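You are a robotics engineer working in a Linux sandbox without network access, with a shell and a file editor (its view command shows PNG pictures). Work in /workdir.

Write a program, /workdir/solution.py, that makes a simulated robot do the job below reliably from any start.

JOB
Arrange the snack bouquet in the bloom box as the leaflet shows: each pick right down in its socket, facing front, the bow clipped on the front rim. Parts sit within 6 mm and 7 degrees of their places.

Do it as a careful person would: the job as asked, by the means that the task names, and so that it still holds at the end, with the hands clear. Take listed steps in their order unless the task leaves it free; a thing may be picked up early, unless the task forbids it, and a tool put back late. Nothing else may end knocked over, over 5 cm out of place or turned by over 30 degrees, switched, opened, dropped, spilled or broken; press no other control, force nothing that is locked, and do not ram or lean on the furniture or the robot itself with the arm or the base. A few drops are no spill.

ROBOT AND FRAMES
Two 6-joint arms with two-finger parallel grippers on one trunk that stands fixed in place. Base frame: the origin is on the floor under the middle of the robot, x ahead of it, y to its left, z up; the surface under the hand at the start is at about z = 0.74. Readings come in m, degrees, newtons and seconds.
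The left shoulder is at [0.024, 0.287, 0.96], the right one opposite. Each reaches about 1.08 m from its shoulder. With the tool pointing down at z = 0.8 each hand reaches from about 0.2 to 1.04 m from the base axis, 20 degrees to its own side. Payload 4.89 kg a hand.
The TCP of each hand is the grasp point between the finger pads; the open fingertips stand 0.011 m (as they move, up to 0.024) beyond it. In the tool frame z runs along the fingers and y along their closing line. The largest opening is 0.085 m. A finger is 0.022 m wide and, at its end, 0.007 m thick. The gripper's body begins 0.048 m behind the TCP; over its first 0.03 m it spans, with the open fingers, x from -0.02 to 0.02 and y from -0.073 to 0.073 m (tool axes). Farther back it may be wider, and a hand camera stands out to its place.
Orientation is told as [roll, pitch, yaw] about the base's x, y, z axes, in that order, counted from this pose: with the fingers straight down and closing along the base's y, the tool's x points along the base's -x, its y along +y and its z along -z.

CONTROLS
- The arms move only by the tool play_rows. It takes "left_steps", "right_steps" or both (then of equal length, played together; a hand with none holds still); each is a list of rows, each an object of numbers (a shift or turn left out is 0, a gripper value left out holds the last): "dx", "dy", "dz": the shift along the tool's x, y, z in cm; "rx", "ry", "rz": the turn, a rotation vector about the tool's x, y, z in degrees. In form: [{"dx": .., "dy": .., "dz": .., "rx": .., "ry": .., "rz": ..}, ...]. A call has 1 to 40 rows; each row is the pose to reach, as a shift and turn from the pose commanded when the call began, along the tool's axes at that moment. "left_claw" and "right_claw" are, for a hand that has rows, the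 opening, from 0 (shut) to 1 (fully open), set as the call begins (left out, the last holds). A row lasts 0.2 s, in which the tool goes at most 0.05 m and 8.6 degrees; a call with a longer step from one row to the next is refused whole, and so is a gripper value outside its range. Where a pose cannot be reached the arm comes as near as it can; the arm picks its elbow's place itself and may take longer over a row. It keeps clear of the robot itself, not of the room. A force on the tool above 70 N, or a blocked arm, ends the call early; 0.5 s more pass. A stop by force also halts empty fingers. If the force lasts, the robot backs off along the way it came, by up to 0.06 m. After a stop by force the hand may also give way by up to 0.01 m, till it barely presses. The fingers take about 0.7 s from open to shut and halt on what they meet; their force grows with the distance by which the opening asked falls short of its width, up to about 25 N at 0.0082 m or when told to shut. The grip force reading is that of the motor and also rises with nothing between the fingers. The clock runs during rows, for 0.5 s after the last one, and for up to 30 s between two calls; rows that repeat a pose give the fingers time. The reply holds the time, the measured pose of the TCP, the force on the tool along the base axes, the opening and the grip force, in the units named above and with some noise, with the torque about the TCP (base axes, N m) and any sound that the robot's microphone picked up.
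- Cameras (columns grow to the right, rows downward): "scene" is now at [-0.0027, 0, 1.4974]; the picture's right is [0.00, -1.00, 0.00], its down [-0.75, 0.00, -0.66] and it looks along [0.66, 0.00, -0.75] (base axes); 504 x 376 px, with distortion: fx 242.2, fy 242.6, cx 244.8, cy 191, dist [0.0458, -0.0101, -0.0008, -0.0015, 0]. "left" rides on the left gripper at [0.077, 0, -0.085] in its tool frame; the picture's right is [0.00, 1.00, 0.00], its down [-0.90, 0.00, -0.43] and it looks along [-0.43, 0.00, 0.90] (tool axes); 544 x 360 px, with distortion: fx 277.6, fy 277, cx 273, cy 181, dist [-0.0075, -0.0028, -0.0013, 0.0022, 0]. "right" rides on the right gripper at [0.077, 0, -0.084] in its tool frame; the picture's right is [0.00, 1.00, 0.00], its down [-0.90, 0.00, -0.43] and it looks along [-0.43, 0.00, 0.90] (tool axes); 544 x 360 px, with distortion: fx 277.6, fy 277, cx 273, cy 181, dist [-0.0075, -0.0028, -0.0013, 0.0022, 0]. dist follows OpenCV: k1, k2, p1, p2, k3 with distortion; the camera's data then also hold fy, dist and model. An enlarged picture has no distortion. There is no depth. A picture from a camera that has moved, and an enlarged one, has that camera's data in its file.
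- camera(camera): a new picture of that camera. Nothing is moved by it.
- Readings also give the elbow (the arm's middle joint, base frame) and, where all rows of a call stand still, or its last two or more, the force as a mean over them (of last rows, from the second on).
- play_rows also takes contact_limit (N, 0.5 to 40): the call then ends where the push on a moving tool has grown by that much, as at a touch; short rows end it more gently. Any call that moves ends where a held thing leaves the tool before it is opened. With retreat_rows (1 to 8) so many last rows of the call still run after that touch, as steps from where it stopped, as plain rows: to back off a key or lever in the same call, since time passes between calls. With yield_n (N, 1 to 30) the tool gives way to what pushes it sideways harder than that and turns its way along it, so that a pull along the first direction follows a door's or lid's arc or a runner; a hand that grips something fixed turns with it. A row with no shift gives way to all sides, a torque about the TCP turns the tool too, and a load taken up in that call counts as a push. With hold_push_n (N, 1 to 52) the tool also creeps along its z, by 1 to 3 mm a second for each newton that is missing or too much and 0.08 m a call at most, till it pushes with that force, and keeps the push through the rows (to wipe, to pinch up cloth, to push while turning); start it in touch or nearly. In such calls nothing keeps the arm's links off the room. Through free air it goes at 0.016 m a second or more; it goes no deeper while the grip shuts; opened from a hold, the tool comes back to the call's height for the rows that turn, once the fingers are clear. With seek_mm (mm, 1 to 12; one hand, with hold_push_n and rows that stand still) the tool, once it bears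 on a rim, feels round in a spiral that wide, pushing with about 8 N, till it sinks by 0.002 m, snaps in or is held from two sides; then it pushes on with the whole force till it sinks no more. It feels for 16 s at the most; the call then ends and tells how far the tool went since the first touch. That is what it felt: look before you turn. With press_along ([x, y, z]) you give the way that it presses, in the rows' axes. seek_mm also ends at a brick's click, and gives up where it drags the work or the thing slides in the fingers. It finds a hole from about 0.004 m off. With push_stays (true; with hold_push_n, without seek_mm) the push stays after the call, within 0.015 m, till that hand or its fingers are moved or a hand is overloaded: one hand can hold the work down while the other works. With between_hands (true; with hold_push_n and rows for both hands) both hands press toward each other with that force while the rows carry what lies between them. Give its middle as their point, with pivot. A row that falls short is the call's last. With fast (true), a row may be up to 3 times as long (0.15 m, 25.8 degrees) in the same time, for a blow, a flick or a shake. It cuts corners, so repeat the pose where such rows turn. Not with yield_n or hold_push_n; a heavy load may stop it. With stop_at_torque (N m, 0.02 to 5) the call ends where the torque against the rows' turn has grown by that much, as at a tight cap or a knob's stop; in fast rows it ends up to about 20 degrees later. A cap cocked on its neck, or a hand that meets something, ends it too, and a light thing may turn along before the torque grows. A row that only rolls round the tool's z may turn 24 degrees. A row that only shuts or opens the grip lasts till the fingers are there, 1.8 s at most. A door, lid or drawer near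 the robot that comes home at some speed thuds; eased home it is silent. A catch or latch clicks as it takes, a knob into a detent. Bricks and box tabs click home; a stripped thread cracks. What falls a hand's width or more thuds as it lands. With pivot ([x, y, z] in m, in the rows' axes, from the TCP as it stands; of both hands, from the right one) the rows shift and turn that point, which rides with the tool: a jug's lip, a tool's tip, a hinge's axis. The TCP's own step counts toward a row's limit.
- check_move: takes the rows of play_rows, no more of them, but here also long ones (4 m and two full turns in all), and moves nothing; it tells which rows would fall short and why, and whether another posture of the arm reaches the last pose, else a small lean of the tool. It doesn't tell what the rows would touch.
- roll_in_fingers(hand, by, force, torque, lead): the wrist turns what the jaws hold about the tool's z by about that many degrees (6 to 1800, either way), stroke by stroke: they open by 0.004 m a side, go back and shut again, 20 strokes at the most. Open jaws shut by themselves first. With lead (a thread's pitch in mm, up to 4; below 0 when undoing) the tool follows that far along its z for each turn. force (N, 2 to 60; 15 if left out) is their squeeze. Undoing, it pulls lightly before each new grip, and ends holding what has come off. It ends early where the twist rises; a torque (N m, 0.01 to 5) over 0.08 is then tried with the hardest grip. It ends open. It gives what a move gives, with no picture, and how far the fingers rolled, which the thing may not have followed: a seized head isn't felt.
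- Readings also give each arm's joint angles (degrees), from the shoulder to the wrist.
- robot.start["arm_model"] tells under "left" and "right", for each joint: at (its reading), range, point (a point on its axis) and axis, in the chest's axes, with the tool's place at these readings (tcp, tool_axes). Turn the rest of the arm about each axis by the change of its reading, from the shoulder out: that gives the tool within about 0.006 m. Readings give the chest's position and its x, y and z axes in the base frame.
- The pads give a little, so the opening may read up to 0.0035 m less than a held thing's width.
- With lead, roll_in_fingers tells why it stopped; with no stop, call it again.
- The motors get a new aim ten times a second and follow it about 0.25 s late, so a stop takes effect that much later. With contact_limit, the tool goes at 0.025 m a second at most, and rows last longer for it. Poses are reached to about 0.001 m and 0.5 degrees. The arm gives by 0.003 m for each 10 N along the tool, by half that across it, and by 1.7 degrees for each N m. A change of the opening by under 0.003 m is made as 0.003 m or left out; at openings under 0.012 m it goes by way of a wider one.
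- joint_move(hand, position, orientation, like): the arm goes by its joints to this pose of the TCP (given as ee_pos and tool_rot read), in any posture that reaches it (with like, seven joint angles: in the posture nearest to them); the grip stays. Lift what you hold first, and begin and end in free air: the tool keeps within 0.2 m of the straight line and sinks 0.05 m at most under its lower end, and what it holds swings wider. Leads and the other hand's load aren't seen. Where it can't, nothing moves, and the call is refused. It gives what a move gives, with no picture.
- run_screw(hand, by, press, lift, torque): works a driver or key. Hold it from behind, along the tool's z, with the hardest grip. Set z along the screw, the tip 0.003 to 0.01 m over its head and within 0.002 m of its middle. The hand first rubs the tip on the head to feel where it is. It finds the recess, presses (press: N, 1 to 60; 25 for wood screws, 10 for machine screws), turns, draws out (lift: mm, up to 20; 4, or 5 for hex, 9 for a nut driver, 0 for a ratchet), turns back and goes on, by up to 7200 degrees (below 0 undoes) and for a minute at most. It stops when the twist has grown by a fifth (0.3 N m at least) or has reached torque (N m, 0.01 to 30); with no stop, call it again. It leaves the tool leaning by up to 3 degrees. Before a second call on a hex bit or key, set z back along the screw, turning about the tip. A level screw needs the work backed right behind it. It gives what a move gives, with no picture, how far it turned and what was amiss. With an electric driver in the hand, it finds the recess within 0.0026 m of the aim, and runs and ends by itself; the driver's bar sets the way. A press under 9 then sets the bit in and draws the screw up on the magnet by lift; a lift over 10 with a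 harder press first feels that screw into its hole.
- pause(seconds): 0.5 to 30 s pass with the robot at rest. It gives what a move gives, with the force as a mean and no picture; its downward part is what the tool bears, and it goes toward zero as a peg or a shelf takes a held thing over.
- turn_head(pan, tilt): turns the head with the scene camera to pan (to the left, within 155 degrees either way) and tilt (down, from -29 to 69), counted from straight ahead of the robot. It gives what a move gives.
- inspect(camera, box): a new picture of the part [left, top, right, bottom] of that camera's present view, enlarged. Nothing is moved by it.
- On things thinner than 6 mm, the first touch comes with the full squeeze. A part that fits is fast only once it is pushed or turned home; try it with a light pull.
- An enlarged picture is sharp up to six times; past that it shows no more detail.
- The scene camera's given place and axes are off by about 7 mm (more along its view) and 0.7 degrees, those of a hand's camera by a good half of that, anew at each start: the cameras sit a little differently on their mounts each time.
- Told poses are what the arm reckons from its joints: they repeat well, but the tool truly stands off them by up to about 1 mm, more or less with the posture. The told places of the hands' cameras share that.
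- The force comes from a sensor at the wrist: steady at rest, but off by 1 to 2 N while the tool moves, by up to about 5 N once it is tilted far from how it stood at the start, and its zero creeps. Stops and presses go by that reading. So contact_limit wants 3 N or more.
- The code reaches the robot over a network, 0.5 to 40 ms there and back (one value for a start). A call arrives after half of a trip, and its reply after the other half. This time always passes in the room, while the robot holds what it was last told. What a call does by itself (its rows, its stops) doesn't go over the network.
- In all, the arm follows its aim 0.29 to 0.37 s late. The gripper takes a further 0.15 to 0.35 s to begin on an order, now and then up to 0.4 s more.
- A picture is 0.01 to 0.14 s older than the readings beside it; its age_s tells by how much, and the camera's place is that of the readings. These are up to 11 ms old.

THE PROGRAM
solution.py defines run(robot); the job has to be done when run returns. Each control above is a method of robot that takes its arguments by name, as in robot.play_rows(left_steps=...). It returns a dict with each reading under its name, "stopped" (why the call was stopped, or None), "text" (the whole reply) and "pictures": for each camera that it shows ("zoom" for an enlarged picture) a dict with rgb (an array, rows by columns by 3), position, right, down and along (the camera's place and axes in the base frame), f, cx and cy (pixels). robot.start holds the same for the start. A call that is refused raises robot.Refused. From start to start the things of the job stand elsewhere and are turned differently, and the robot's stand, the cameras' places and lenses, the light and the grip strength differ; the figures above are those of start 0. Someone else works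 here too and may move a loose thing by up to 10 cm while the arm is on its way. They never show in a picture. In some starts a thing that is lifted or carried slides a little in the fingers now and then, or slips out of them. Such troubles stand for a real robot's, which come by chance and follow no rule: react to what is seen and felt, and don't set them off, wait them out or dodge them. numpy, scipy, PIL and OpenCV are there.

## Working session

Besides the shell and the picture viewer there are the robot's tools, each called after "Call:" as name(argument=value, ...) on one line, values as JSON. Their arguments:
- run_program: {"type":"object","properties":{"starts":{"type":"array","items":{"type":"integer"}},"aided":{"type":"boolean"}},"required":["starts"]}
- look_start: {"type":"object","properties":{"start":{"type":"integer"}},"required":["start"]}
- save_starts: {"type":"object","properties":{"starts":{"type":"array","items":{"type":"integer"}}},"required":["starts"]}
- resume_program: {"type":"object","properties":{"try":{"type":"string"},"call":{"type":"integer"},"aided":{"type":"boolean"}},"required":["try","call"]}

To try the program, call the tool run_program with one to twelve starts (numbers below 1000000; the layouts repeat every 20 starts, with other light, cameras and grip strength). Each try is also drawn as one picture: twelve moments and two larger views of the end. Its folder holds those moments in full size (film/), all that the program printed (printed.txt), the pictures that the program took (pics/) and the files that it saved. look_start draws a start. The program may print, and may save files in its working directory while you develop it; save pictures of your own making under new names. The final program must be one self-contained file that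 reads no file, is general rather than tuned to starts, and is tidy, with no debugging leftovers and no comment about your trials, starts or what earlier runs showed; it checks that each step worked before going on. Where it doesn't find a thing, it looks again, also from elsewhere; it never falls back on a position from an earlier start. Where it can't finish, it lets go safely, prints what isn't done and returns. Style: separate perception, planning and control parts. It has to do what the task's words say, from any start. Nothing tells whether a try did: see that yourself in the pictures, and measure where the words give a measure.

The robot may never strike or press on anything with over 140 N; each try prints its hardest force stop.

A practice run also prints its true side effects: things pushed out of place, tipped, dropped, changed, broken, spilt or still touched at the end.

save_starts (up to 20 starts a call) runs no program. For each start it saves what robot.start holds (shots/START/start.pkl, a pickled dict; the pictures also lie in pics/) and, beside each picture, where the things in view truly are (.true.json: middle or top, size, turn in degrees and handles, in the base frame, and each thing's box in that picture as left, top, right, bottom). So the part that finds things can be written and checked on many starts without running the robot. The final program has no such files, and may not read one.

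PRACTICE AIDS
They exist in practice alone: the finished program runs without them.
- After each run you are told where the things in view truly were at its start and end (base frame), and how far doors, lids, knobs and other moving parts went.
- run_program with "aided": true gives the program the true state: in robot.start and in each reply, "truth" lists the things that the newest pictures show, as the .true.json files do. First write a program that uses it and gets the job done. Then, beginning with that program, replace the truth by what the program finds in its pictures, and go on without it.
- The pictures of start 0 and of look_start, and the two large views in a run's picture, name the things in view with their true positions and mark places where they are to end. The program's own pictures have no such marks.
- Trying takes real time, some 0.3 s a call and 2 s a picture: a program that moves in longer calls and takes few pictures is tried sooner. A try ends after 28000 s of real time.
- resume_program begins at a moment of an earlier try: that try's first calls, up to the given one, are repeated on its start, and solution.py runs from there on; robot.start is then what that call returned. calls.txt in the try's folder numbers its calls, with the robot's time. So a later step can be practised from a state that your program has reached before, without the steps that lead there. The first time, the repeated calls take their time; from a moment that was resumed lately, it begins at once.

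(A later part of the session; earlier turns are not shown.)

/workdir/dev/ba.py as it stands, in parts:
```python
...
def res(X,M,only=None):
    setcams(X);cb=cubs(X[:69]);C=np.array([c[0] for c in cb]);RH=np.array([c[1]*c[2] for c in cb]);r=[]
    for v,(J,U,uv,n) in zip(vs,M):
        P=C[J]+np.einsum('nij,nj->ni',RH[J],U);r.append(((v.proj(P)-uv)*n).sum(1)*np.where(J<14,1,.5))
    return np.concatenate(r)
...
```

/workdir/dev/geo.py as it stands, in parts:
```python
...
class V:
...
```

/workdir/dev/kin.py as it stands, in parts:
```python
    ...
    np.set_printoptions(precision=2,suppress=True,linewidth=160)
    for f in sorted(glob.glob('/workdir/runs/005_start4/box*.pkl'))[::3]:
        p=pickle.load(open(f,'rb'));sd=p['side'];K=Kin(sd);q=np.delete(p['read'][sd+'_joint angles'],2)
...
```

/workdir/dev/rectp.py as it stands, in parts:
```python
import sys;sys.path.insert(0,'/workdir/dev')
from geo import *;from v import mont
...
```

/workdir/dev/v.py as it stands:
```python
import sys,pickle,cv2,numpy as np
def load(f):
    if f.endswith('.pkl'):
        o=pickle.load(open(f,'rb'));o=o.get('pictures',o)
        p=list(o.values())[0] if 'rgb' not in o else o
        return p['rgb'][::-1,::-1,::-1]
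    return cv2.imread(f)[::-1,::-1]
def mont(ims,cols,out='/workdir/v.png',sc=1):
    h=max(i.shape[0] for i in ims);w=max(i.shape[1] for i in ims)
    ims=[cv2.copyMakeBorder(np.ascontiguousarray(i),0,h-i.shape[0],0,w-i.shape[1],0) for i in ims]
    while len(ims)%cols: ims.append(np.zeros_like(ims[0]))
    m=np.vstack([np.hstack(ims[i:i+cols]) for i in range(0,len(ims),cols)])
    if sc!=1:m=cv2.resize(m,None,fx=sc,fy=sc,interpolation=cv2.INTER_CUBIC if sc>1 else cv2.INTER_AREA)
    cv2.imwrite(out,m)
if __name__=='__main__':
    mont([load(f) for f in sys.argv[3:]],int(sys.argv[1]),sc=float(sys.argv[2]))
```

View /workdir/v.png

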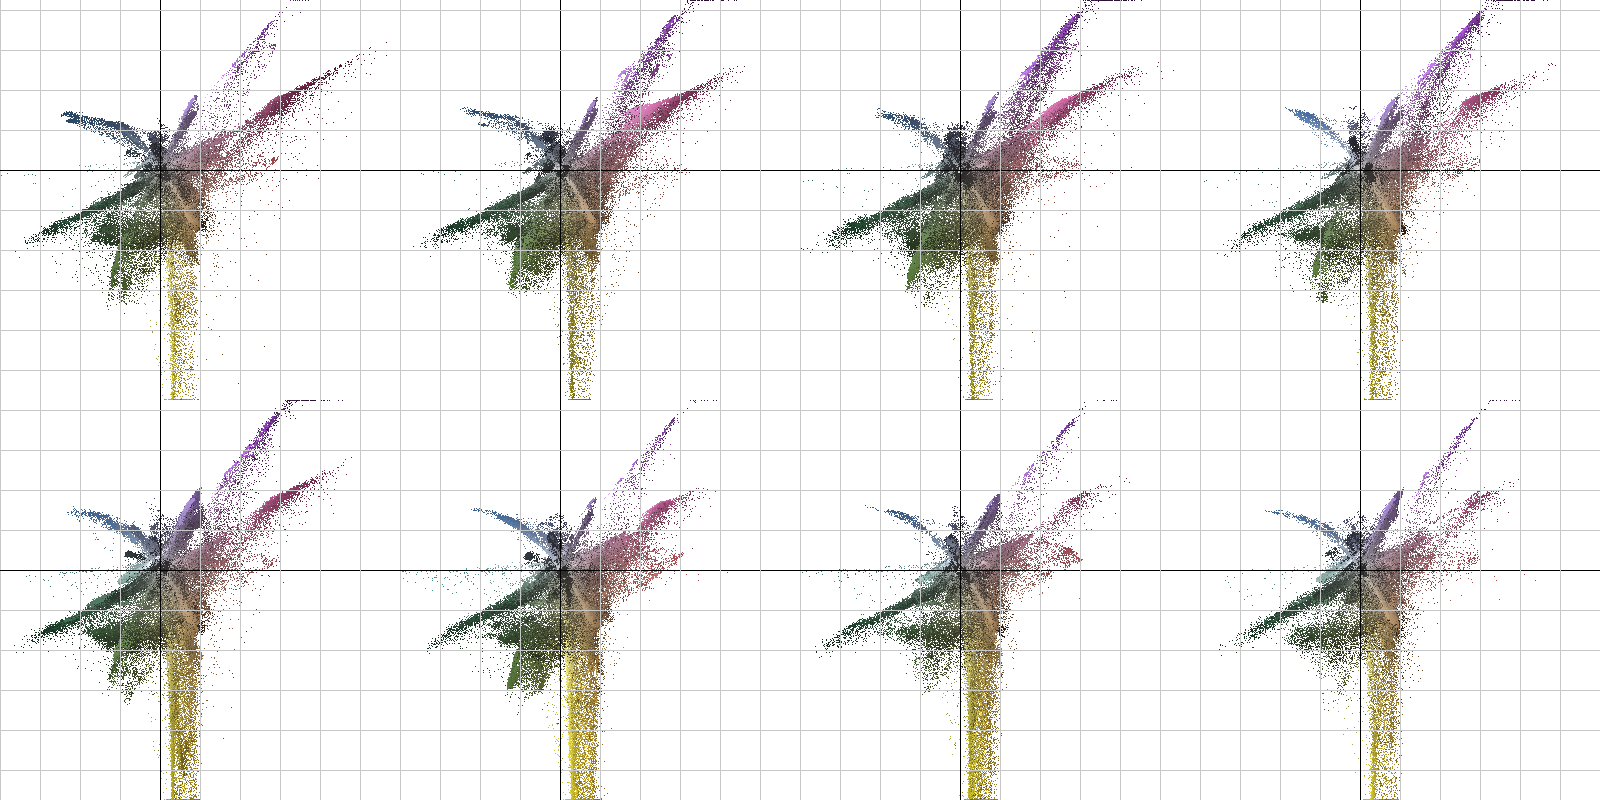

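```bash
mkdir -p /workdir/src; cd /workdir; cat > src/10_geometry.py <<'E'
"""Arrange the snack bouquet in the bloom box, in the order that the leaflet gives.

The file has five parts: geometry, models, perception, planning and control.
Lengths are in metres, angles in degrees and poses are 4 x 4 matrices, unless said otherwise.
"""
import itertools

import cv2
import numpy as np
from scipy.spatial.transform import Rotation

MM = 0.001

# ======================================================================================
# Geometry
# ======================================================================================


def pose(position=(0, 0, 0), axes=np.eye(3)):
    T = np.eye(4)
    T[:3, :3], T[:3, 3] = axes, position
    return T


def shift(x=0.0, y=0.0, z=0.0):
    return pose((x, y, z))


def turn(axis, angle):
    return pose(axes=Rotation.from_euler(axis, angle, degrees=True).as_matrix())


def twist(v):
    """Pose(s) from a shift and a rotation vector in radians."""
    v = np.asarray(v, float)
    T = np.tile(np.eye(4), v.shape[:-1] + (1, 1))
    T[..., :3, :3] = Rotation.from_rotvec(v[..., 3:]).as_matrix()
    T[..., :3, 3] = v[..., :3]
    return T


def untwist(T):
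    return np.concatenate([T[..., :3, 3], Rotation.from_matrix(T[..., :3, :3]).as_rotvec()], -1)


def inv(T):
    return np.linalg.inv(T)


def apply(T, points):
    return np.asarray(points, float) @ np.swapaxes(T[..., :3, :3], -1, -2) + (
        T[:3, 3] if T.ndim == 2 else T[..., None, :3, 3])


def unit(v):
    return v / np.maximum(np.linalg.norm(v, axis=-1, keepdims=True), 1e-12)


def apart(A, B):
    """Distance and angle between two poses."""
    d = untwist(inv(A) @ B)
    return np.linalg.norm(d[..., :3], axis=-1), np.degrees(np.linalg.norm(d[..., 3:], axis=-1))


def between(A, B, step=0.01, angle=3.0):
    """Poses on the straight way from A (left out) to B."""
    length, swing = apart(A, B)
    n = int(np.ceil(max(length / step, swing / angle, 1)))
    return A @ twist(untwist(inv(A) @ B) * np.linspace(1 / n, 1, n)[:, None])


class Solids:
    """Cuboids, each with a pose, half sizes and the name of its colour."""

    def __init__(self, poses=(), halves=(), colours=()):
        self.poses = np.asarray(poses, float).reshape(-1, 4, 4)
        self.halves = np.asarray(halves, float).reshape(-1, 3)
        self.colours = np.asarray(colours, dtype="U8")

    def __len__(self):
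        return len(self.halves)

    def __add__(self, other):
        return Solids(np.concatenate([self.poses, other.poses]), np.concatenate([self.halves, other.halves]),
                      np.concatenate([self.colours, other.colours]))

    def __getitem__(self, index):
        return Solids(self.poses[index], self.halves[index], self.colours[index])

    def at(self, T):
        return Solids(T @ self.poses, self.halves, self.colours)

    def only(self, *colours):
        return self[np.isin(self.colours, colours)]

    def grown(self, by):
        return Solids(self.poses, self.halves + by, self.colours)

    def distance(self, points):
        """Distance from each point to the nearest cuboid."""
        nearest = np.full(len(points), np.inf)
        for T, half in zip(self.poses, self.halves):
            beyond = np.maximum(np.abs((points - T[:3, 3]) @ T[:3, :3]) - half, 0)
            nearest = np.minimum(nearest, np.linalg.norm(beyond, axis=1))
        return nearest

    def hits(self, origin, ends):
        """Where each ray first enters each cuboid, as a share of the way to its end (inf if it misses)."""
        axes = self.poses[:, :3, :3]
        start = np.einsum("ni,nij->nj", origin - self.poses[:, :3, 3], axes)[:, None]
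        way = (ends - origin) @ axes
        way[np.abs(way) < 1e-12] = 1e-12
        a, b = (-self.halves[:, None] - start) / way, (self.halves[:, None] - start) / way
        enter, leave = np.minimum(a, b).max(2), np.maximum(a, b).min(2)
        return np.where((enter < leave) & (enter > 0), enter, np.inf)

    def hide(self, origin, points):
        return (self.hits(origin, points) < 1).any(0)


def join(parts):
    return sum(parts, Solids())


def block(x, y, z, colour=""):
    """A cuboid from its spans in millimetres; a single number spans that far to both sides."""
    spans = np.array([sorted(s) if np.ndim(s) else (-s, s) for s in (x, y, z)], float) * MM
    return Solids(pose(spans.mean(1)), (spans[:, 1] - spans[:, 0]) / 2, [colour])


def disc(radius, y, z, colour):
    """An octagon about the y axis, at the height z (millimetres)."""
    return join(block(radius, y, 0.414 * radius, colour).at(shift(z=z * MM) @ turn("y", a))
                for a in (0, 45, 90, 135))


def gaps(poses, halves, fixed, limit):
    """Least gap, up to limit, from moving cuboids (states x cuboids) to fixed ones, for each state."""
    least = np.full(len(poses), float(limit))
    reach = np.einsum("smij,mj->smi", np.abs(poses[..., :3, :3]), halves) + limit
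    low, high = poses[..., :3, 3] - reach, poses[..., :3, 3] + reach
    size = np.einsum("nij,nj->ni", np.abs(fixed.poses[:, :3, :3]), fixed.halves)
    fixed_low, fixed_high = fixed.poses[:, :3, 3] - size, fixed.poses[:, :3, 3] + size
    m, n = np.nonzero(((low.min(0)[:, None] < fixed_high) & (high.max(0)[:, None] > fixed_low)).all(2))
    s, k = np.nonzero(((low[:, m] < fixed_high[n]) & (high[:, m] > fixed_low[n])).all(2))
    if len(s):
        A, B = poses[s, m[k]], fixed.poses[n[k]]
        a, b = np.swapaxes(A[:, :3, :3], 1, 2), np.swapaxes(B[:, :3, :3], 1, 2)
        axes = np.concatenate([a, b, unit(np.cross(a[:, :, None], b[:, None]).reshape(-1, 9, 3))], 1)
        spread = (np.abs(axes @ A[:, :3, :3]) @ halves[m[k], :, None]
                  + np.abs(axes @ B[:, :3, :3]) @ fixed.halves[n[k], :, None])
        gap = (np.abs(axes @ (A - B)[:, :3, 3:]) - spread)[..., 0]
        np.minimum.at(least, s, np.where(axes.any(2), gap, -np.inf).max(1))
    return least
E
cat > dev/cls.py <<'E'
import sys,glob;sys.path.insert(0,'/workdir/dev')
from v import *
from geo import V
def hsv(rgb):
    im=cv2.GaussianBlur(rgb.astype(np.float32),(0,0),.9)+8;p=im[::3,::3].reshape(-1,3)
    a=np.log(p[:,0]/p[:,1]);b=np.log(p[:,2]/p[:,1]);ok=(abs(a)<.2)&(abs(b)<.22)&(p[:,1]>70)&(p.max(1)<258)
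    p=p[ok];p=p[p[:,1]>np.percentile(p[:,1],40)];q=im/np.median(p,0)
    a=np.log(q[...,0]/q[...,1]);b=np.log(q[...,2]/q[...,1]);return np.degrees(np.arctan2(b,a))%360,np.hypot(a,b),q.max(2)
fs=['006_start4/greet_-150','006_start4/owl_-150','006_start4/wafer_150','006_start4/money_150','006_start4/bow_-150','008_start3/loose1_1','008_start9/loose2_1','008_start16/box0','008_start16/lrack1','008_start11/rrack1']
ims=[]
for f in fs:
    g=glob.glob('/workdir/runs/'+f+'.pkl') or glob.glob('/workdir/runs/'+f.replace('_-150','_150').replace('wafer_150','wafer_-150').replace('money_150','money_-150')+'.pkl')
    if not g:print('no',f);continue
    rgb=V(g[0]).rgb[::-1,::-1];h,s,v=hsv(rgb);x0=112
    im=cv2.resize(np.ascontiguousarray(rgb[:,x0:x0+320,::-1]),None,fx=1,fy=1);ims.append(im);np.savez('/tmp/h%d.npz'%len(ims),h=h[:,x0:],s=s[:,x0:],v=v[:,x0:])
mont(ims,5)
E
python3 dev/cls.py
```

```text
(no output)
```

View /workdir/v.png

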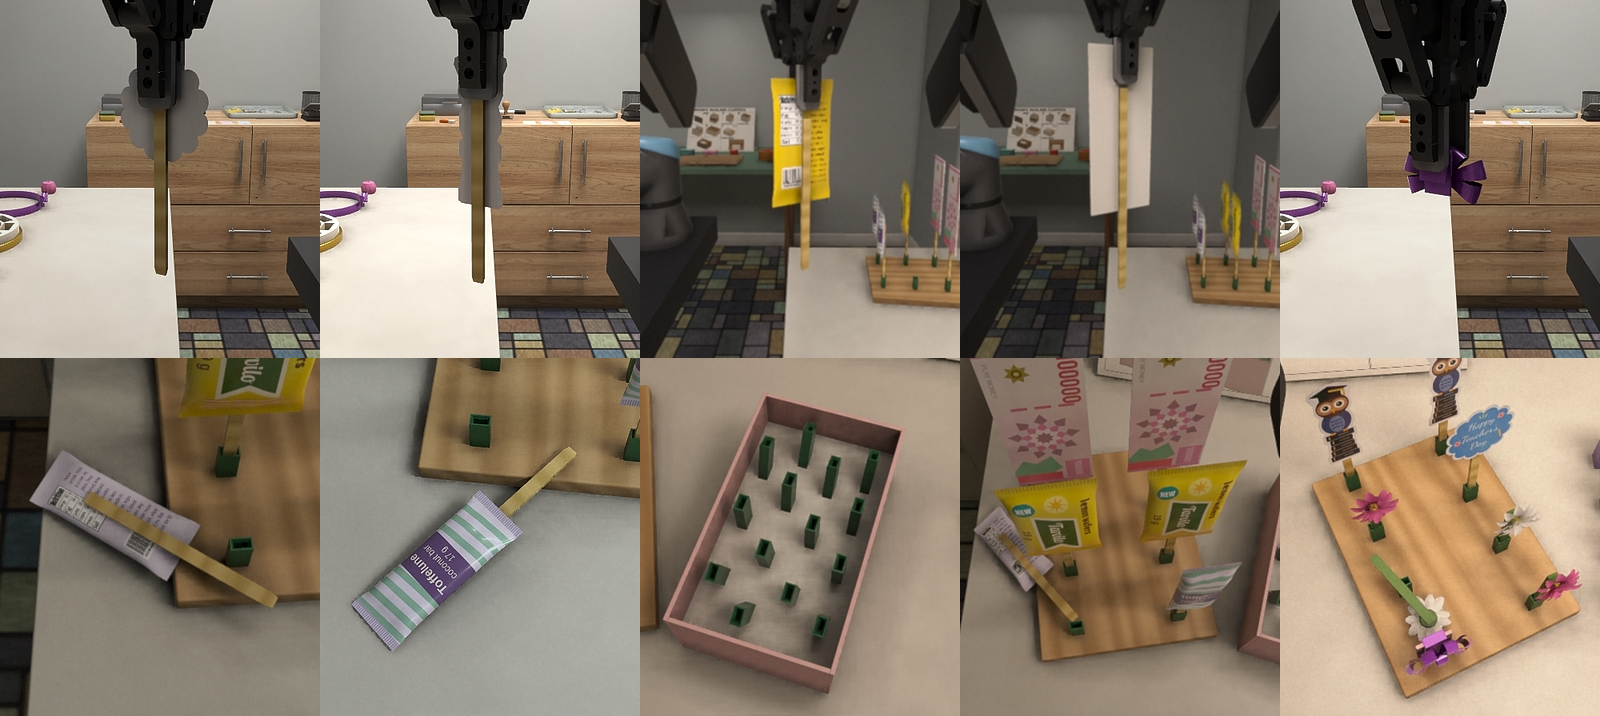

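```bash
cd /workdir; ls; ls dev src runs; cat src/10_geometry.py
```

```text
dev
m0.png
m1.png
pics
runs
shots
solution.py
src
start0
tab.py
v.png
v2.png
dev:
ba.npy
ba.py
base.py
chroma.py
cls.py
collect.py
fitbox.py
geo.py
kin.py
rectp.py
v.py

runs:
002_start1
003_start4
004_start4
005_start4
006_start4
007_start0
007_start1
007_start2
007_start3
007_start4
007_start6
007_start7
008_start0
008_start11
008_start12
008_start14
008_start16
008_start19
008_start3
008_start6
008_start8
008_start9

src:
10_geometry.py
"""Arrange the snack bouquet in the bloom box, in the order that the leaflet gives.

The file has five parts: geometry, models, perception, planning and control.
Lengths are in metres, angles in degrees and poses are 4 x 4 matrices, unless said otherwise.
"""
import itertools

import cv2
import numpy as np
from scipy.spatial.transform import Rotation

MM = 0.001

# ======================================================================================
# Geometry
# ======================================================================================


def pose(position=(0, 0, 0), axes=np.eye(3)):
    T = np.eye(4)
    T[:3, :3], T[:3, 3] = axes, position
    return T


def shift(x=0.0, y=0.0, z=0.0):
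    return pose((x, y, z))


def turn(axis, angle):
    return pose(axes=Rotation.from_euler(axis, angle, degrees=True).as_matrix())


def twist(v):
    """Pose(s) from a shift and a rotation vector in radians."""
    v = np.asarray(v, float)
    T = np.tile(np.eye(4), v.shape[:-1] + (1, 1))
    T[..., :3, :3] = Rotation.from_rotvec(v[..., 3:]).as_matrix()
    T[..., :3, 3] = v[..., :3]
    return T


def untwist(T):
    return np.concatenate([T[..., :3, 3], Rotation.from_matrix(T[..., :3, :3]).as_rotvec()], -1)


def inv(T):
    return np.linalg.inv(T)


def apply(T, points):
    return np.asarray(points, float) @ np.swapaxes(T[..., :3, :3], -1, -2) + (
        T[:3, 3] if T.ndim == 2 else T[..., None, :3, 3])


def unit(v):
    return v / np.maximum(np.linalg.norm(v, axis=-1, keepdims=True), 1e-12)


def apart(A, B):
    """Distance and angle between two poses."""
    d = untwist(inv(A) @ B)
    return np.linalg.norm(d[..., :3], axis=-1), np.degrees(np.linalg.norm(d[..., 3:], axis=-1))


def between(A, B, step=0.01, angle=3.0):
    """Poses on the straight way from A (left out) to B."""
    length, swing = apart(A, B)
    n = int(np.ceil(max(length / step, swing / angle, 1)))
    return A @ twist(untwist(inv(A) @ B) * np.linspace(1 / n, 1, n)[:, None])


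class Solids:
    """Cuboids, each with a pose, half sizes and the name of its colour."""

    def __init__(self, poses=(), halves=(), colours=()):
        self.poses = np.asarray(poses, float).reshape(-1, 4, 4)
        self.halves = np.asarray(halves, float).reshape(-1, 3)
        self.colours = np.asarray(colours, dtype="U8")

    def __len__(self):
        return len(self.halves)

    def __add__(self, other):
        return Solids(np.concatenate([self.poses, other.poses]), np.concatenate([self.halves, other.halves]),
                      np.concatenate([self.colours, other.colours]))

    def __getitem__(self, index):
        return Solids(self.poses[index], self.halves[index], self.colours[index])

    def at(self, T):
        return Solids(T @ self.poses, self.halves, self.colours)

    def only(self, *colours):
        return self[np.isin(self.colours, colours)]

    def grown(self, by):
        return Solids(self.poses, self.halves + by, self.colours)

    def distance(self, points):
        """Distance from each point to the nearest cuboid."""
        nearest = np.full(len(points), np.inf)
        for T, half in zip(self.poses, self.halves):
            beyond = np.maximum(np.abs((points - T[:3, 3]) @ T[:3, :3]) - half, 0)
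            nearest = np.minimum(nearest, np.linalg.norm(beyond, axis=1))
        return nearest

    def hits(self, origin, ends):
        """Where each ray first enters each cuboid, as a share of the way to its end (inf if it misses)."""
        axes = self.poses[:, :3, :3]
        start = np.einsum("ni,nij->nj", origin - self.poses[:, :3, 3], axes)[:, None]
        way = (ends - origin) @ axes
        way[np.abs(way) < 1e-12] = 1e-12
        a, b = (-self.halves[:, None] - start) / way, (self.halves[:, None] - start) / way
        enter, leave = np.minimum(a, b).max(2), np.maximum(a, b).min(2)
        return np.where((enter < leave) & (enter > 0), enter, np.inf)

    def hide(self, origin, points):
        return (self.hits(origin, points) < 1).any(0)


def join(parts):
    return sum(parts, Solids())


def block(x, y, z, colour=""):
    """A cuboid from its spans in millimetres; a single number spans that far to both sides."""
    spans = np.array([sorted(s) if np.ndim(s) else (-s, s) for s in (x, y, z)], float) * MM
    return Solids(pose(spans.mean(1)), (spans[:, 1] - spans[:, 0]) / 2, [colour])


def disc(radius, y, z, colour):
    """An octagon about the y axis, at the height z (millimetres)."""
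    return join(block(radius, y, 0.414 * radius, colour).at(shift(z=z * MM) @ turn("y", a))
                for a in (0, 45, 90, 135))


def gaps(poses, halves, fixed, limit):
    """Least gap, up to limit, from moving cuboids (states x cuboids) to fixed ones, for each state."""
    least = np.full(len(poses), float(limit))
    reach = np.einsum("smij,mj->smi", np.abs(poses[..., :3, :3]), halves) + limit
    low, high = poses[..., :3, 3] - reach, poses[..., :3, 3] + reach
    size = np.einsum("nij,nj->ni", np.abs(fixed.poses[:, :3, :3]), fixed.halves)
    fixed_low, fixed_high = fixed.poses[:, :3, 3] - size, fixed.poses[:, :3, 3] + size
    m, n = np.nonzero(((low.min(0)[:, None] < fixed_high) & (high.max(0)[:, None] > fixed_low)).all(2))
    s, k = np.nonzero(((low[:, m] < fixed_high[n]) & (high[:, m] > fixed_low[n])).all(2))
    if len(s):
        A, B = poses[s, m[k]], fixed.poses[n[k]]
        a, b = np.swapaxes(A[:, :3, :3], 1, 2), np.swapaxes(B[:, :3, :3], 1, 2)
        axes = np.concatenate([a, b, unit(np.cross(a[:, :, None], b[:, None]).reshape(-1, 9, 3))], 1)
        spread = (np.abs(axes @ A[:, :3, :3]) @ halves[m[k], :, None]
                  + np.abs(axes @ B[:, :3, :3]) @ fixed.halves[n[k], :, None])
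        gap = (np.abs(axes @ (A - B)[:, :3, 3:]) - spread)[..., 0]
        np.minimum.at(least, s, np.where(axes.any(2), gap, -np.inf).max(1))
    return least
```

```bash
cd /workdir; cat dev/base.py dev/kin.py dev/geo.py dev/v.py dev/cls.py; cat tab.py
```

```text
import numpy as np, cv2, pickle, json
from scipy.spatial.transform import Rotation as Rot
R0=np.diag([-1.,1,-1])
def rpy2R(r): return Rot.from_euler('xyz',r,degrees=True).as_matrix()@R0
def R2rpy(R): return Rot.from_matrix(R@R0).as_euler('xyz',degrees=True)
class Arm:
    def __init__(s,robot,side):
        s.r=robot;s.side=side
        s.p=np.array(robot.start[side+'_ee_pos']);s.R=rpy2R(robot.start[side+'_tool_rot']);s.last=robot.start
    def rows(s,p,R,step=0.045,ang=8.0):
        d=s.R.T@(np.array(p)-s.p);rv=Rot.from_matrix(s.R.T@R).as_rotvec(degrees=True)
        n=int(max(1,np.ceil(np.linalg.norm(d)/step),np.ceil(np.linalg.norm(rv)/ang)))
        return [dict(zip(('dx','dy','dz','rx','ry','rz'),map(float,np.r_[d*100*k/n,rv*k/n]))) for k in range(1,n+1)]
    def go(s,p,R=None,claw=None,step=0.045,hold=1,**kw):
        R=s.R if R is None else R
        rows=s.rows(p,R,step);rows+=[rows[-1]]*hold
        a={s.side+'_steps':rows}
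        if claw is not None:a[s.side+'_claw']=claw
        o=s.r.play_rows(**a,**kw);s.last=o
        s.p=np.array(p,float);s.R=R
        e=np.array(o[s.side+'_ee_pos'])
        if o['stopped'] or np.linalg.norm(e-s.p)>0.004:
            print('stop/short',o['stopped'],e,s.p);s.p=e;s.R=rpy2R(o[s.side+'_tool_rot'])
        return o
CAMP=np.array([0.077,0,-0.085]);CAMR=np.array([[0,1,0],[-.902,0,-.432],[-.432,0,.902]]).T
def look_pose(cam,target,up_dir):
    z=np.array(target,float)-cam;z/=np.linalg.norm(z)
    y=np.array(up_dir,float);y-=z*(y@z);y/=np.linalg.norm(y)
    x=np.cross(y,z);R=Rot.from_matrix(np.c_[x,y,z]@CAMR.T).as_matrix()
    return np.array(cam)-R@CAMP,R
def toolR(yaw,pitch=0,roll=0):
    return Rot.from_euler('z',yaw,degrees=True).as_matrix()@Rot.from_euler('y',pitch,degrees=True).as_matrix()@Rot.from_euler('x',roll,degrees=True).as_matrix()@R0
def aim(Q,target,dist):
    cam=np.array(target)-dist*(Q@CAMR[:,2]);return cam-Q@CAMP
def save(A,name,box=None):
    r=A.r
    o=r.camera(camera=A.side) if box is None else r.inspect(camera=A.side,box=[int(b) for b in box])
    p=list(o['pictures'].values())[0]
    p=dict(p);p['ee']=A.last[A.side+'_ee_pos'];p['rot']=A.last[A.side+'_tool_rot'];p['gap']=A.last[A.side+'_finger_gap'];p['side']=A.side
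    p['read']={k:v for k,v in A.last.items() if k not in('pictures','text')}
    pickle.dump(p,open(name+'.pkl','wb'));return p
def zb(z,u=273,v=181): return [u-272/z,v-180/z,u+272/z,v+180/z]
import numpy as np
from scipy.spatial.transform import Rotation as Rot
UP=np.array([0,0,1.])
class Kin:
    A2,A3,D4,D5,D6=0.425,0.392,0.134,0.100,0.242
    def __init__(s,side):
        s.g=1 if side=='left' else -1;s.base=np.array([0.06,0.42*s.g,0.96])
    def fk(s,q):
        q=np.radians(q);g=s.g;h=-g*q[...,0];z0=np.zeros_like(h)
        f=np.stack([np.cos(h),np.sin(h),z0],-1);l=-g*np.stack([-np.sin(h),np.cos(h),z0],-1)
        c=lambda a:np.cos(a)[...,None];n=lambda a:np.sin(a)[...,None]
        a=q[...,1];b=a+q[...,2];ph=b-q[...,3]
        el=s.base+s.A2*(n(a)*f+c(a)*UP);w1=el+s.A3*(n(b)*f+c(b)*UP)
        w=c(ph)*f-n(ph)*UP;d=-c(ph)*UP-n(ph)*f
        w2=w1+s.D4*l;w3=w2+s.D5*w;z=n(q[...,4])*d+c(q[...,4])*l
        y0=np.cross(z,-w);x=-c(q[...,5])*w-g*n(q[...,5])*y0
        return w3+s.D6*z,np.stack([x,np.cross(z,x),z],-1),(el,w1,w2,w3,l)
    def ik(s,p,R):
        g=s.g;z=R[...,2];w3=p-s.D6*z-s.base;r=np.hypot(w3[...,0],w3[...,1])
        h=np.arctan2(w3[...,1],w3[...,0])+g*np.arcsin(np.clip(s.D4/r,-1,1));z0=np.zeros_like(h)
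        f=np.stack([np.cos(h),np.sin(h),z0],-1);l=-g*np.stack([-np.sin(h),np.cos(h),z0],-1)
        dot=lambda a,b:(a*b).sum(-1)
        q5=np.arccos(np.clip(dot(z,l),-1,1));ph=np.arctan2(-dot(z,f),-z[...,2])
        w=np.cos(ph)[...,None]*f-np.sin(ph)[...,None]*UP;y0=np.cross(z,-w)
        q6=np.arctan2(-g*dot(R[...,0],y0),-dot(R[...,0],w))
        w1=w3-s.D5*w;u,v=dot(w1,f),w1[...,2]
        with np.errstate(invalid='ignore'):q3=np.arccos((u*u+v*v-s.A2**2-s.A3**2)/(2*s.A2*s.A3))
        q2=np.arctan2(u,v)-np.arctan2(s.A3*np.sin(q3),s.A2+s.A3*np.cos(q3))
        return np.degrees(np.stack([-g*h,q2,q3,q2+q3-ph,q5,q6],-1))
if __name__=='__main__':
    import pickle,glob
    from base import *
    np.set_printoptions(precision=2,suppress=True,linewidth=160)
    for f in sorted(glob.glob('/workdir/runs/005_start4/box*.pkl'))[::3]:
        p=pickle.load(open(f,'rb'));sd=p['side'];K=Kin(sd);q=np.delete(p['read'][sd+'_joint angles'],2)
        P,R,_=K.fk(q);Rr=rpy2R(p['rot']);Rc=np.c_[p['right'],p['down'],p['along']]
        print(sd,(P-p['ee'])*1000,Rot.from_matrix(R.T@Rr).as_rotvec(degrees=True),K.ik(np.array(p['ee']),Rr)-q,Rr.T@(p['position']-np.array(p['ee']))*1000)
    for s in range(0,20,3):
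        st=pickle.load(open(f'/workdir/shots/{s}/start.pkl','rb'))
        for sd in('left','right'):
            m=st['arm_model'][sd];p=st['pictures'][sd];Rr=np.array(st['chest axes']).T@np.array(m['tool_axes']).T;Rc=np.c_[p['right'],p['down'],p['along']]
            print(s,m['point'][0],Rr.T@(p['position']-np.array(st[sd+'_ee_pos']))*1000,Rot.from_matrix(CAMR.T@Rr.T@Rc).as_rotvec()*1000,p['f'],p['rgb'].shape,st['pictures']['scene']['f'])
import numpy as np, cv2, pickle
from scipy.spatial.transform import Rotation as Rot
from scipy.ndimage import map_coordinates
from base import rpy2R
def rv(v): return Rot.from_rotvec(v).as_matrix()
def Rz(a): return rv([0,0,np.radians(a)])
def Ry(a): return rv([0,np.radians(a),0])
def Rx(a): return rv([np.radians(a),0,0])
class V:
    def __init__(s,p):
        if isinstance(p,str):
            p=pickle.load(open(p,'rb'))
            if 'pictures' in p:p=list(p['pictures'].values())[0]
        s.raw=p;s.rgb=p['rgb'];s.p0=np.array(p['position']);R=np.c_[p['right'],p['down'],p['along']]
        u,_,vt=np.linalg.svd(R);s.R0=u@vt;s.f=p['f'];s.fy=p.get('fy',p['f']);s.cx=p['cx'];s.cy=p['cy'];s.dist=p.get('dist',None)
        s.cal(np.zeros(6))
    def cal(s,c,fs=1):
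        s.p=s.p0+s.R0@c[:3];s.R=s.R0@rv(c[3:6]);s.fs=fs;return s
    def proj(s,P):
        Q=(np.asarray(P)-s.p)@s.R;x=Q[...,0]/Q[...,2];y=Q[...,1]/Q[...,2]
        if s.dist is not None:
            k1,k2,p1,p2,k3=s.dist;r=x*x+y*y;g=1+r*(k1+r*(k2+r*k3))
            x,y=x*g+2*p1*x*y+p2*(r+2*x*x),y*g+p1*(r+2*y*y)+2*p2*x*y
        return np.stack([s.f*s.fs*x+s.cx,s.fy*s.fs*y+s.cy],-1)
    def ray(s,uv):
        uv=np.asarray(uv,float);d=np.stack([(uv[...,0]-s.cx)/s.f/s.fs,(uv[...,1]-s.cy)/s.fy/s.fs,np.ones(uv.shape[:-1])],-1)
        return d@s.R.T
    def plane(s,uv,p0,n):
        d=s.ray(uv);t=((np.array(p0)-s.p)@n)/(d@n);return s.p+d*t[...,None]
    def rect(s,o,ex,ey,w,h,res):
        xs=np.arange(-w/2,w/2,res)+res/2;ys=np.arange(h/2,-h/2,-res)-res/2
        P=np.array(o)+xs[None,:,None]*np.array(ex)+ys[:,None,None]*np.array(ey)
        uv=s.proj(P).astype(np.float32);return cv2.remap(s.rgb,uv[...,0],uv[...,1],cv2.INTER_CUBIC)
EDG=[(a,(a+1)%3,(a+2)%3,sb,sc) for a in range(3) for sb in(-1,1) for sc in(-1,1)]
def hidden(cam,P,cubs,eps=3e-4):
    out=np.zeros(len(P),bool)
    for c,R,h in cubs:
        o=(cam-c)@R;d=(P-cam)@R;d=np.where(np.abs(d)<1e-12,1e-12,d);h=np.maximum(h-5e-5,1e-5)
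        t1=(-h-o)/d;t2=(h-o)/d;tn=np.minimum(t1,t2).max(1);tf=np.maximum(t1,t2).min(1)
        out|=(tn<tf)&(tf>0)&(tn<1-eps/np.linalg.norm(P-cam,axis=1))
    return out
def samples(cam,cub,step=0.002,sil=True):
    c,R,h=cub;o=(cam-c)@R;U=[];D=[];N=[]
    for a,b,cc,sb,sc in EDG:
        vb=o[b]*sb>h[b];vc=o[cc]*sc>h[cc]
        if (vb!=vc) if sil else (vb or vc):
            n=max(1,int(2*h[a]/step));u=np.zeros((n,3));u[:,a]=((np.arange(n)+.5)/n*2-1)*(1-0.0005/h[a] if h[a]>0.001 else 1);u[:,b]=sb;u[:,cc]=sc
            d=np.zeros((n,3));d[:,a]=1;m=np.zeros((n,3));m[:,b]=sb;m[:,cc]=sc
            U.append(u);D.append(d);N.append(m)
    return np.vstack(U),np.vstack(D),np.vstack(N)
def draw(v,cubs,sc=2,col=(0,255,255)):
    im=cv2.resize(v.rgb[:,:,::-1],None,fx=sc,fy=sc,interpolation=cv2.INTER_CUBIC)
    for cub in cubs:
        U,D,N=samples(v.p,cub,0.0015,False);P=cub[0]+(U*cub[2])@cub[1].T;P=P[~hidden(v.p,P,cubs)]
        for u in (v.proj(P)+.5)*sc-.5:
            if abs(u).max()<5000: cv2.circle(im,(int(round(u[0])),int(round(u[1]))),0,col,-1)
    return im[::-1,::-1]
import sys,pickle,cv2,numpy as np
def load(f):
    if f.endswith('.pkl'):
        o=pickle.load(open(f,'rb'));o=o.get('pictures',o)
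        p=list(o.values())[0] if 'rgb' not in o else o
        return p['rgb'][::-1,::-1,::-1]
    return cv2.imread(f)[::-1,::-1]
def mont(ims,cols,out='/workdir/v.png',sc=1):
    h=max(i.shape[0] for i in ims);w=max(i.shape[1] for i in ims)
    ims=[cv2.copyMakeBorder(np.ascontiguousarray(i),0,h-i.shape[0],0,w-i.shape[1],0) for i in ims]
    while len(ims)%cols: ims.append(np.zeros_like(ims[0]))
    m=np.vstack([np.hstack(ims[i:i+cols]) for i in range(0,len(ims),cols)])
    if sc!=1:m=cv2.resize(m,None,fx=sc,fy=sc,interpolation=cv2.INTER_CUBIC if sc>1 else cv2.INTER_AREA)
    cv2.imwrite(out,m)
if __name__=='__main__':
    mont([load(f) for f in sys.argv[3:]],int(sys.argv[1]),sc=float(sys.argv[2]))
import sys,glob;sys.path.insert(0,'/workdir/dev')
from v import *
from geo import V
def hsv(rgb):
    im=cv2.GaussianBlur(rgb.astype(np.float32),(0,0),.9)+8;p=im[::3,::3].reshape(-1,3)
    a=np.log(p[:,0]/p[:,1]);b=np.log(p[:,2]/p[:,1]);ok=(abs(a)<.2)&(abs(b)<.22)&(p[:,1]>70)&(p.max(1)<258)
    p=p[ok];p=p[p[:,1]>np.percentile(p[:,1],40)];q=im/np.median(p,0)
    a=np.log(q[...,0]/q[...,1]);b=np.log(q[...,2]/q[...,1]);return np.degrees(np.arctan2(b,a))%360,np.hypot(a,b),q.max(2)
fs=['006_start4/greet_-150','006_start4/owl_-150','006_start4/wafer_150','006_start4/money_150','006_start4/bow_-150','008_start3/loose1_1','008_start9/loose2_1','008_start16/box0','008_start16/lrack1','008_start11/rrack1']
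ims=[]
for f in fs:
    g=glob.glob('/workdir/runs/'+f+'.pkl') or glob.glob('/workdir/runs/'+f.replace('_-150','_150').replace('wafer_150','wafer_-150').replace('money_150','money_-150')+'.pkl')
    if not g:print('no',f);continue
    rgb=V(g[0]).rgb[::-1,::-1];h,s,v=hsv(rgb);x0=112
    im=cv2.resize(np.ascontiguousarray(rgb[:,x0:x0+320,::-1]),None,fx=1,fy=1);ims.append(im);np.savez('/tmp/h%d.npz'%len(ims),h=h[:,x0:],s=s[:,x0:],v=v[:,x0:])
mont(ims,5)
import json,pickle,sys
for s in range(20):
    T={}
    for c in ['scene','left','right']:
        for t in json.load(open(f'shots/{s}/pics/000_{c}.true.json'))['things']:
            T[(t['name'],tuple(t['centre']))]=t
    st=pickle.load(open(f'shots/{s}/start.pkl','rb'))
    print('start',s,len(T),st['head pan, tilt'],st['left_ee_pos'],st['right_ee_pos'])
    for k,t in sorted(T.items()):
        print('   ',t['name'],t['centre'],t['yaw'],t['tilt'], t['size'] if s==1 else '', [x for x in t if x not in('name','centre','size','yaw','tilt','foot_top_z','box')] or '')
```

```bash
cd /workdir; ls runs/008_start3 runs/006_start4 runs/004_start4 | head -150; python3 - <<'E'
import sys;sys.path.insert(0,'dev')
from v import *
ims=[]
for s in (0,3,6,9,12,14):
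    o=pickle.load(open(f'shots/{s}/start.pkl','rb'));ims.append(o['pictures']['scene']['rgb'][:,:,::-1])
mont(ims,3,sc=1.2)
E
```

```text
runs/004_start4:
bow.pkl
bow_0.pkl
boxfront.pkl
boxfront_0.pkl
boxtop.pkl
boxtop_0.pkl
calls.txt
film
film.png
leaf.pkl
leaf_0.pkl
leaf_1.pkl
leaf_2.pkl
pics
printed.txt
rfront.pkl
rfront_0.pkl
rfront_1.pkl
rtop.pkl
rtop_0.pkl
snack.pkl
snack2.pkl
snack2_0.pkl
snack_0.pkl
solution.py
x.pkl

runs/006_start4:
bow_-90.pkl
bow_-90_hold.pk
bow_-90_tip.pkl
bow_0.pkl
bow_0_hold.pk
bow_0_tip.pkl
bow_150.pkl
bow_150_hold.pk
bow_90.pkl
bow_90_hold.pk
bow_90_tip.pkl
bow_grip.pkl
bow_own.pkl
bow_ownz.pkl
bow_pre.pkl
calls.txt
coco_-150.pkl
coco_-150_hold.pk
coco_-90.pkl
coco_-90_hold.pk
coco_-90_tip.pkl
coco_0.pkl
coco_0_hold.pk
coco_0_tip.pkl
coco_90.pkl
coco_90_hold.pk
coco_90_tip.pkl
coco_grip.pkl
coco_own.pkl
coco_ownz.pkl
coco_pre.pkl
daisy_-90.pkl
daisy_-90_hold.pk
daisy_-90_tip.pkl
daisy_0.pkl
daisy_0_hold.pk
daisy_0_tip.pkl
daisy_150.pkl
daisy_150_hold.pk
daisy_90.pkl
daisy_90_hold.pk
daisy_90_tip.pkl
daisy_grip.pkl
daisy_own.pkl
daisy_ownz.pkl
daisy_pre.pkl
film
film.png
greet_-90.pkl
greet_-90_hold.pk
greet_-90_tip.pkl
greet_0.pkl
greet_0_hold.pk
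greet_0_tip.pkl
greet_150.pkl
greet_150_hold.pk
greet_90.pkl
greet_90_hold.pk
greet_90_tip.pkl
greet_grip.pkl
greet_own.pkl
greet_ownz.pkl
greet_pre.pkl
money_-150.pkl
money_-150_hold.pk
money_-90.pkl
money_-90_hold.pk
money_-90_tip.pkl
money_0.pkl
money_0_hold.pk
money_0_tip.pkl
money_90.pkl
money_90_hold.pk
money_90_tip.pkl
money_grip.pkl
money_own.pkl
money_ownz.pkl
money_pre.pkl
owl_-90.pkl
owl_-90_hold.pk
owl_-90_tip.pkl
owl_0.pkl
owl_0_hold.pk
owl_0_tip.pkl
owl_150.pkl
owl_150_hold.pk
owl_90.pkl
owl_90_hold.pk
owl_90_tip.pkl
owl_grip.pkl
owl_own.pkl
owl_ownz.pkl
owl_pre.pkl
pics
printed.txt
solution.py
wafer_-150.pkl
wafer_-150_hold.pk
wafer_-90.pkl
wafer_-90_hold.pk
wafer_-90_tip.pkl
wafer_0.pkl
wafer_0_hold.pk
wafer_0_tip.pkl
wafer_90.pkl
wafer_90_hold.pk
wafer_90_tip.pkl
wafer_grip.pkl
wafer_own.pkl
wafer_ownz.pkl
wafer_pre.pkl

runs/008_start3:
box0.pkl
box1.pkl
calls.txt
film
film.png
loose0_0.pkl
loose0_1.pkl
loose0_2.pkl
```

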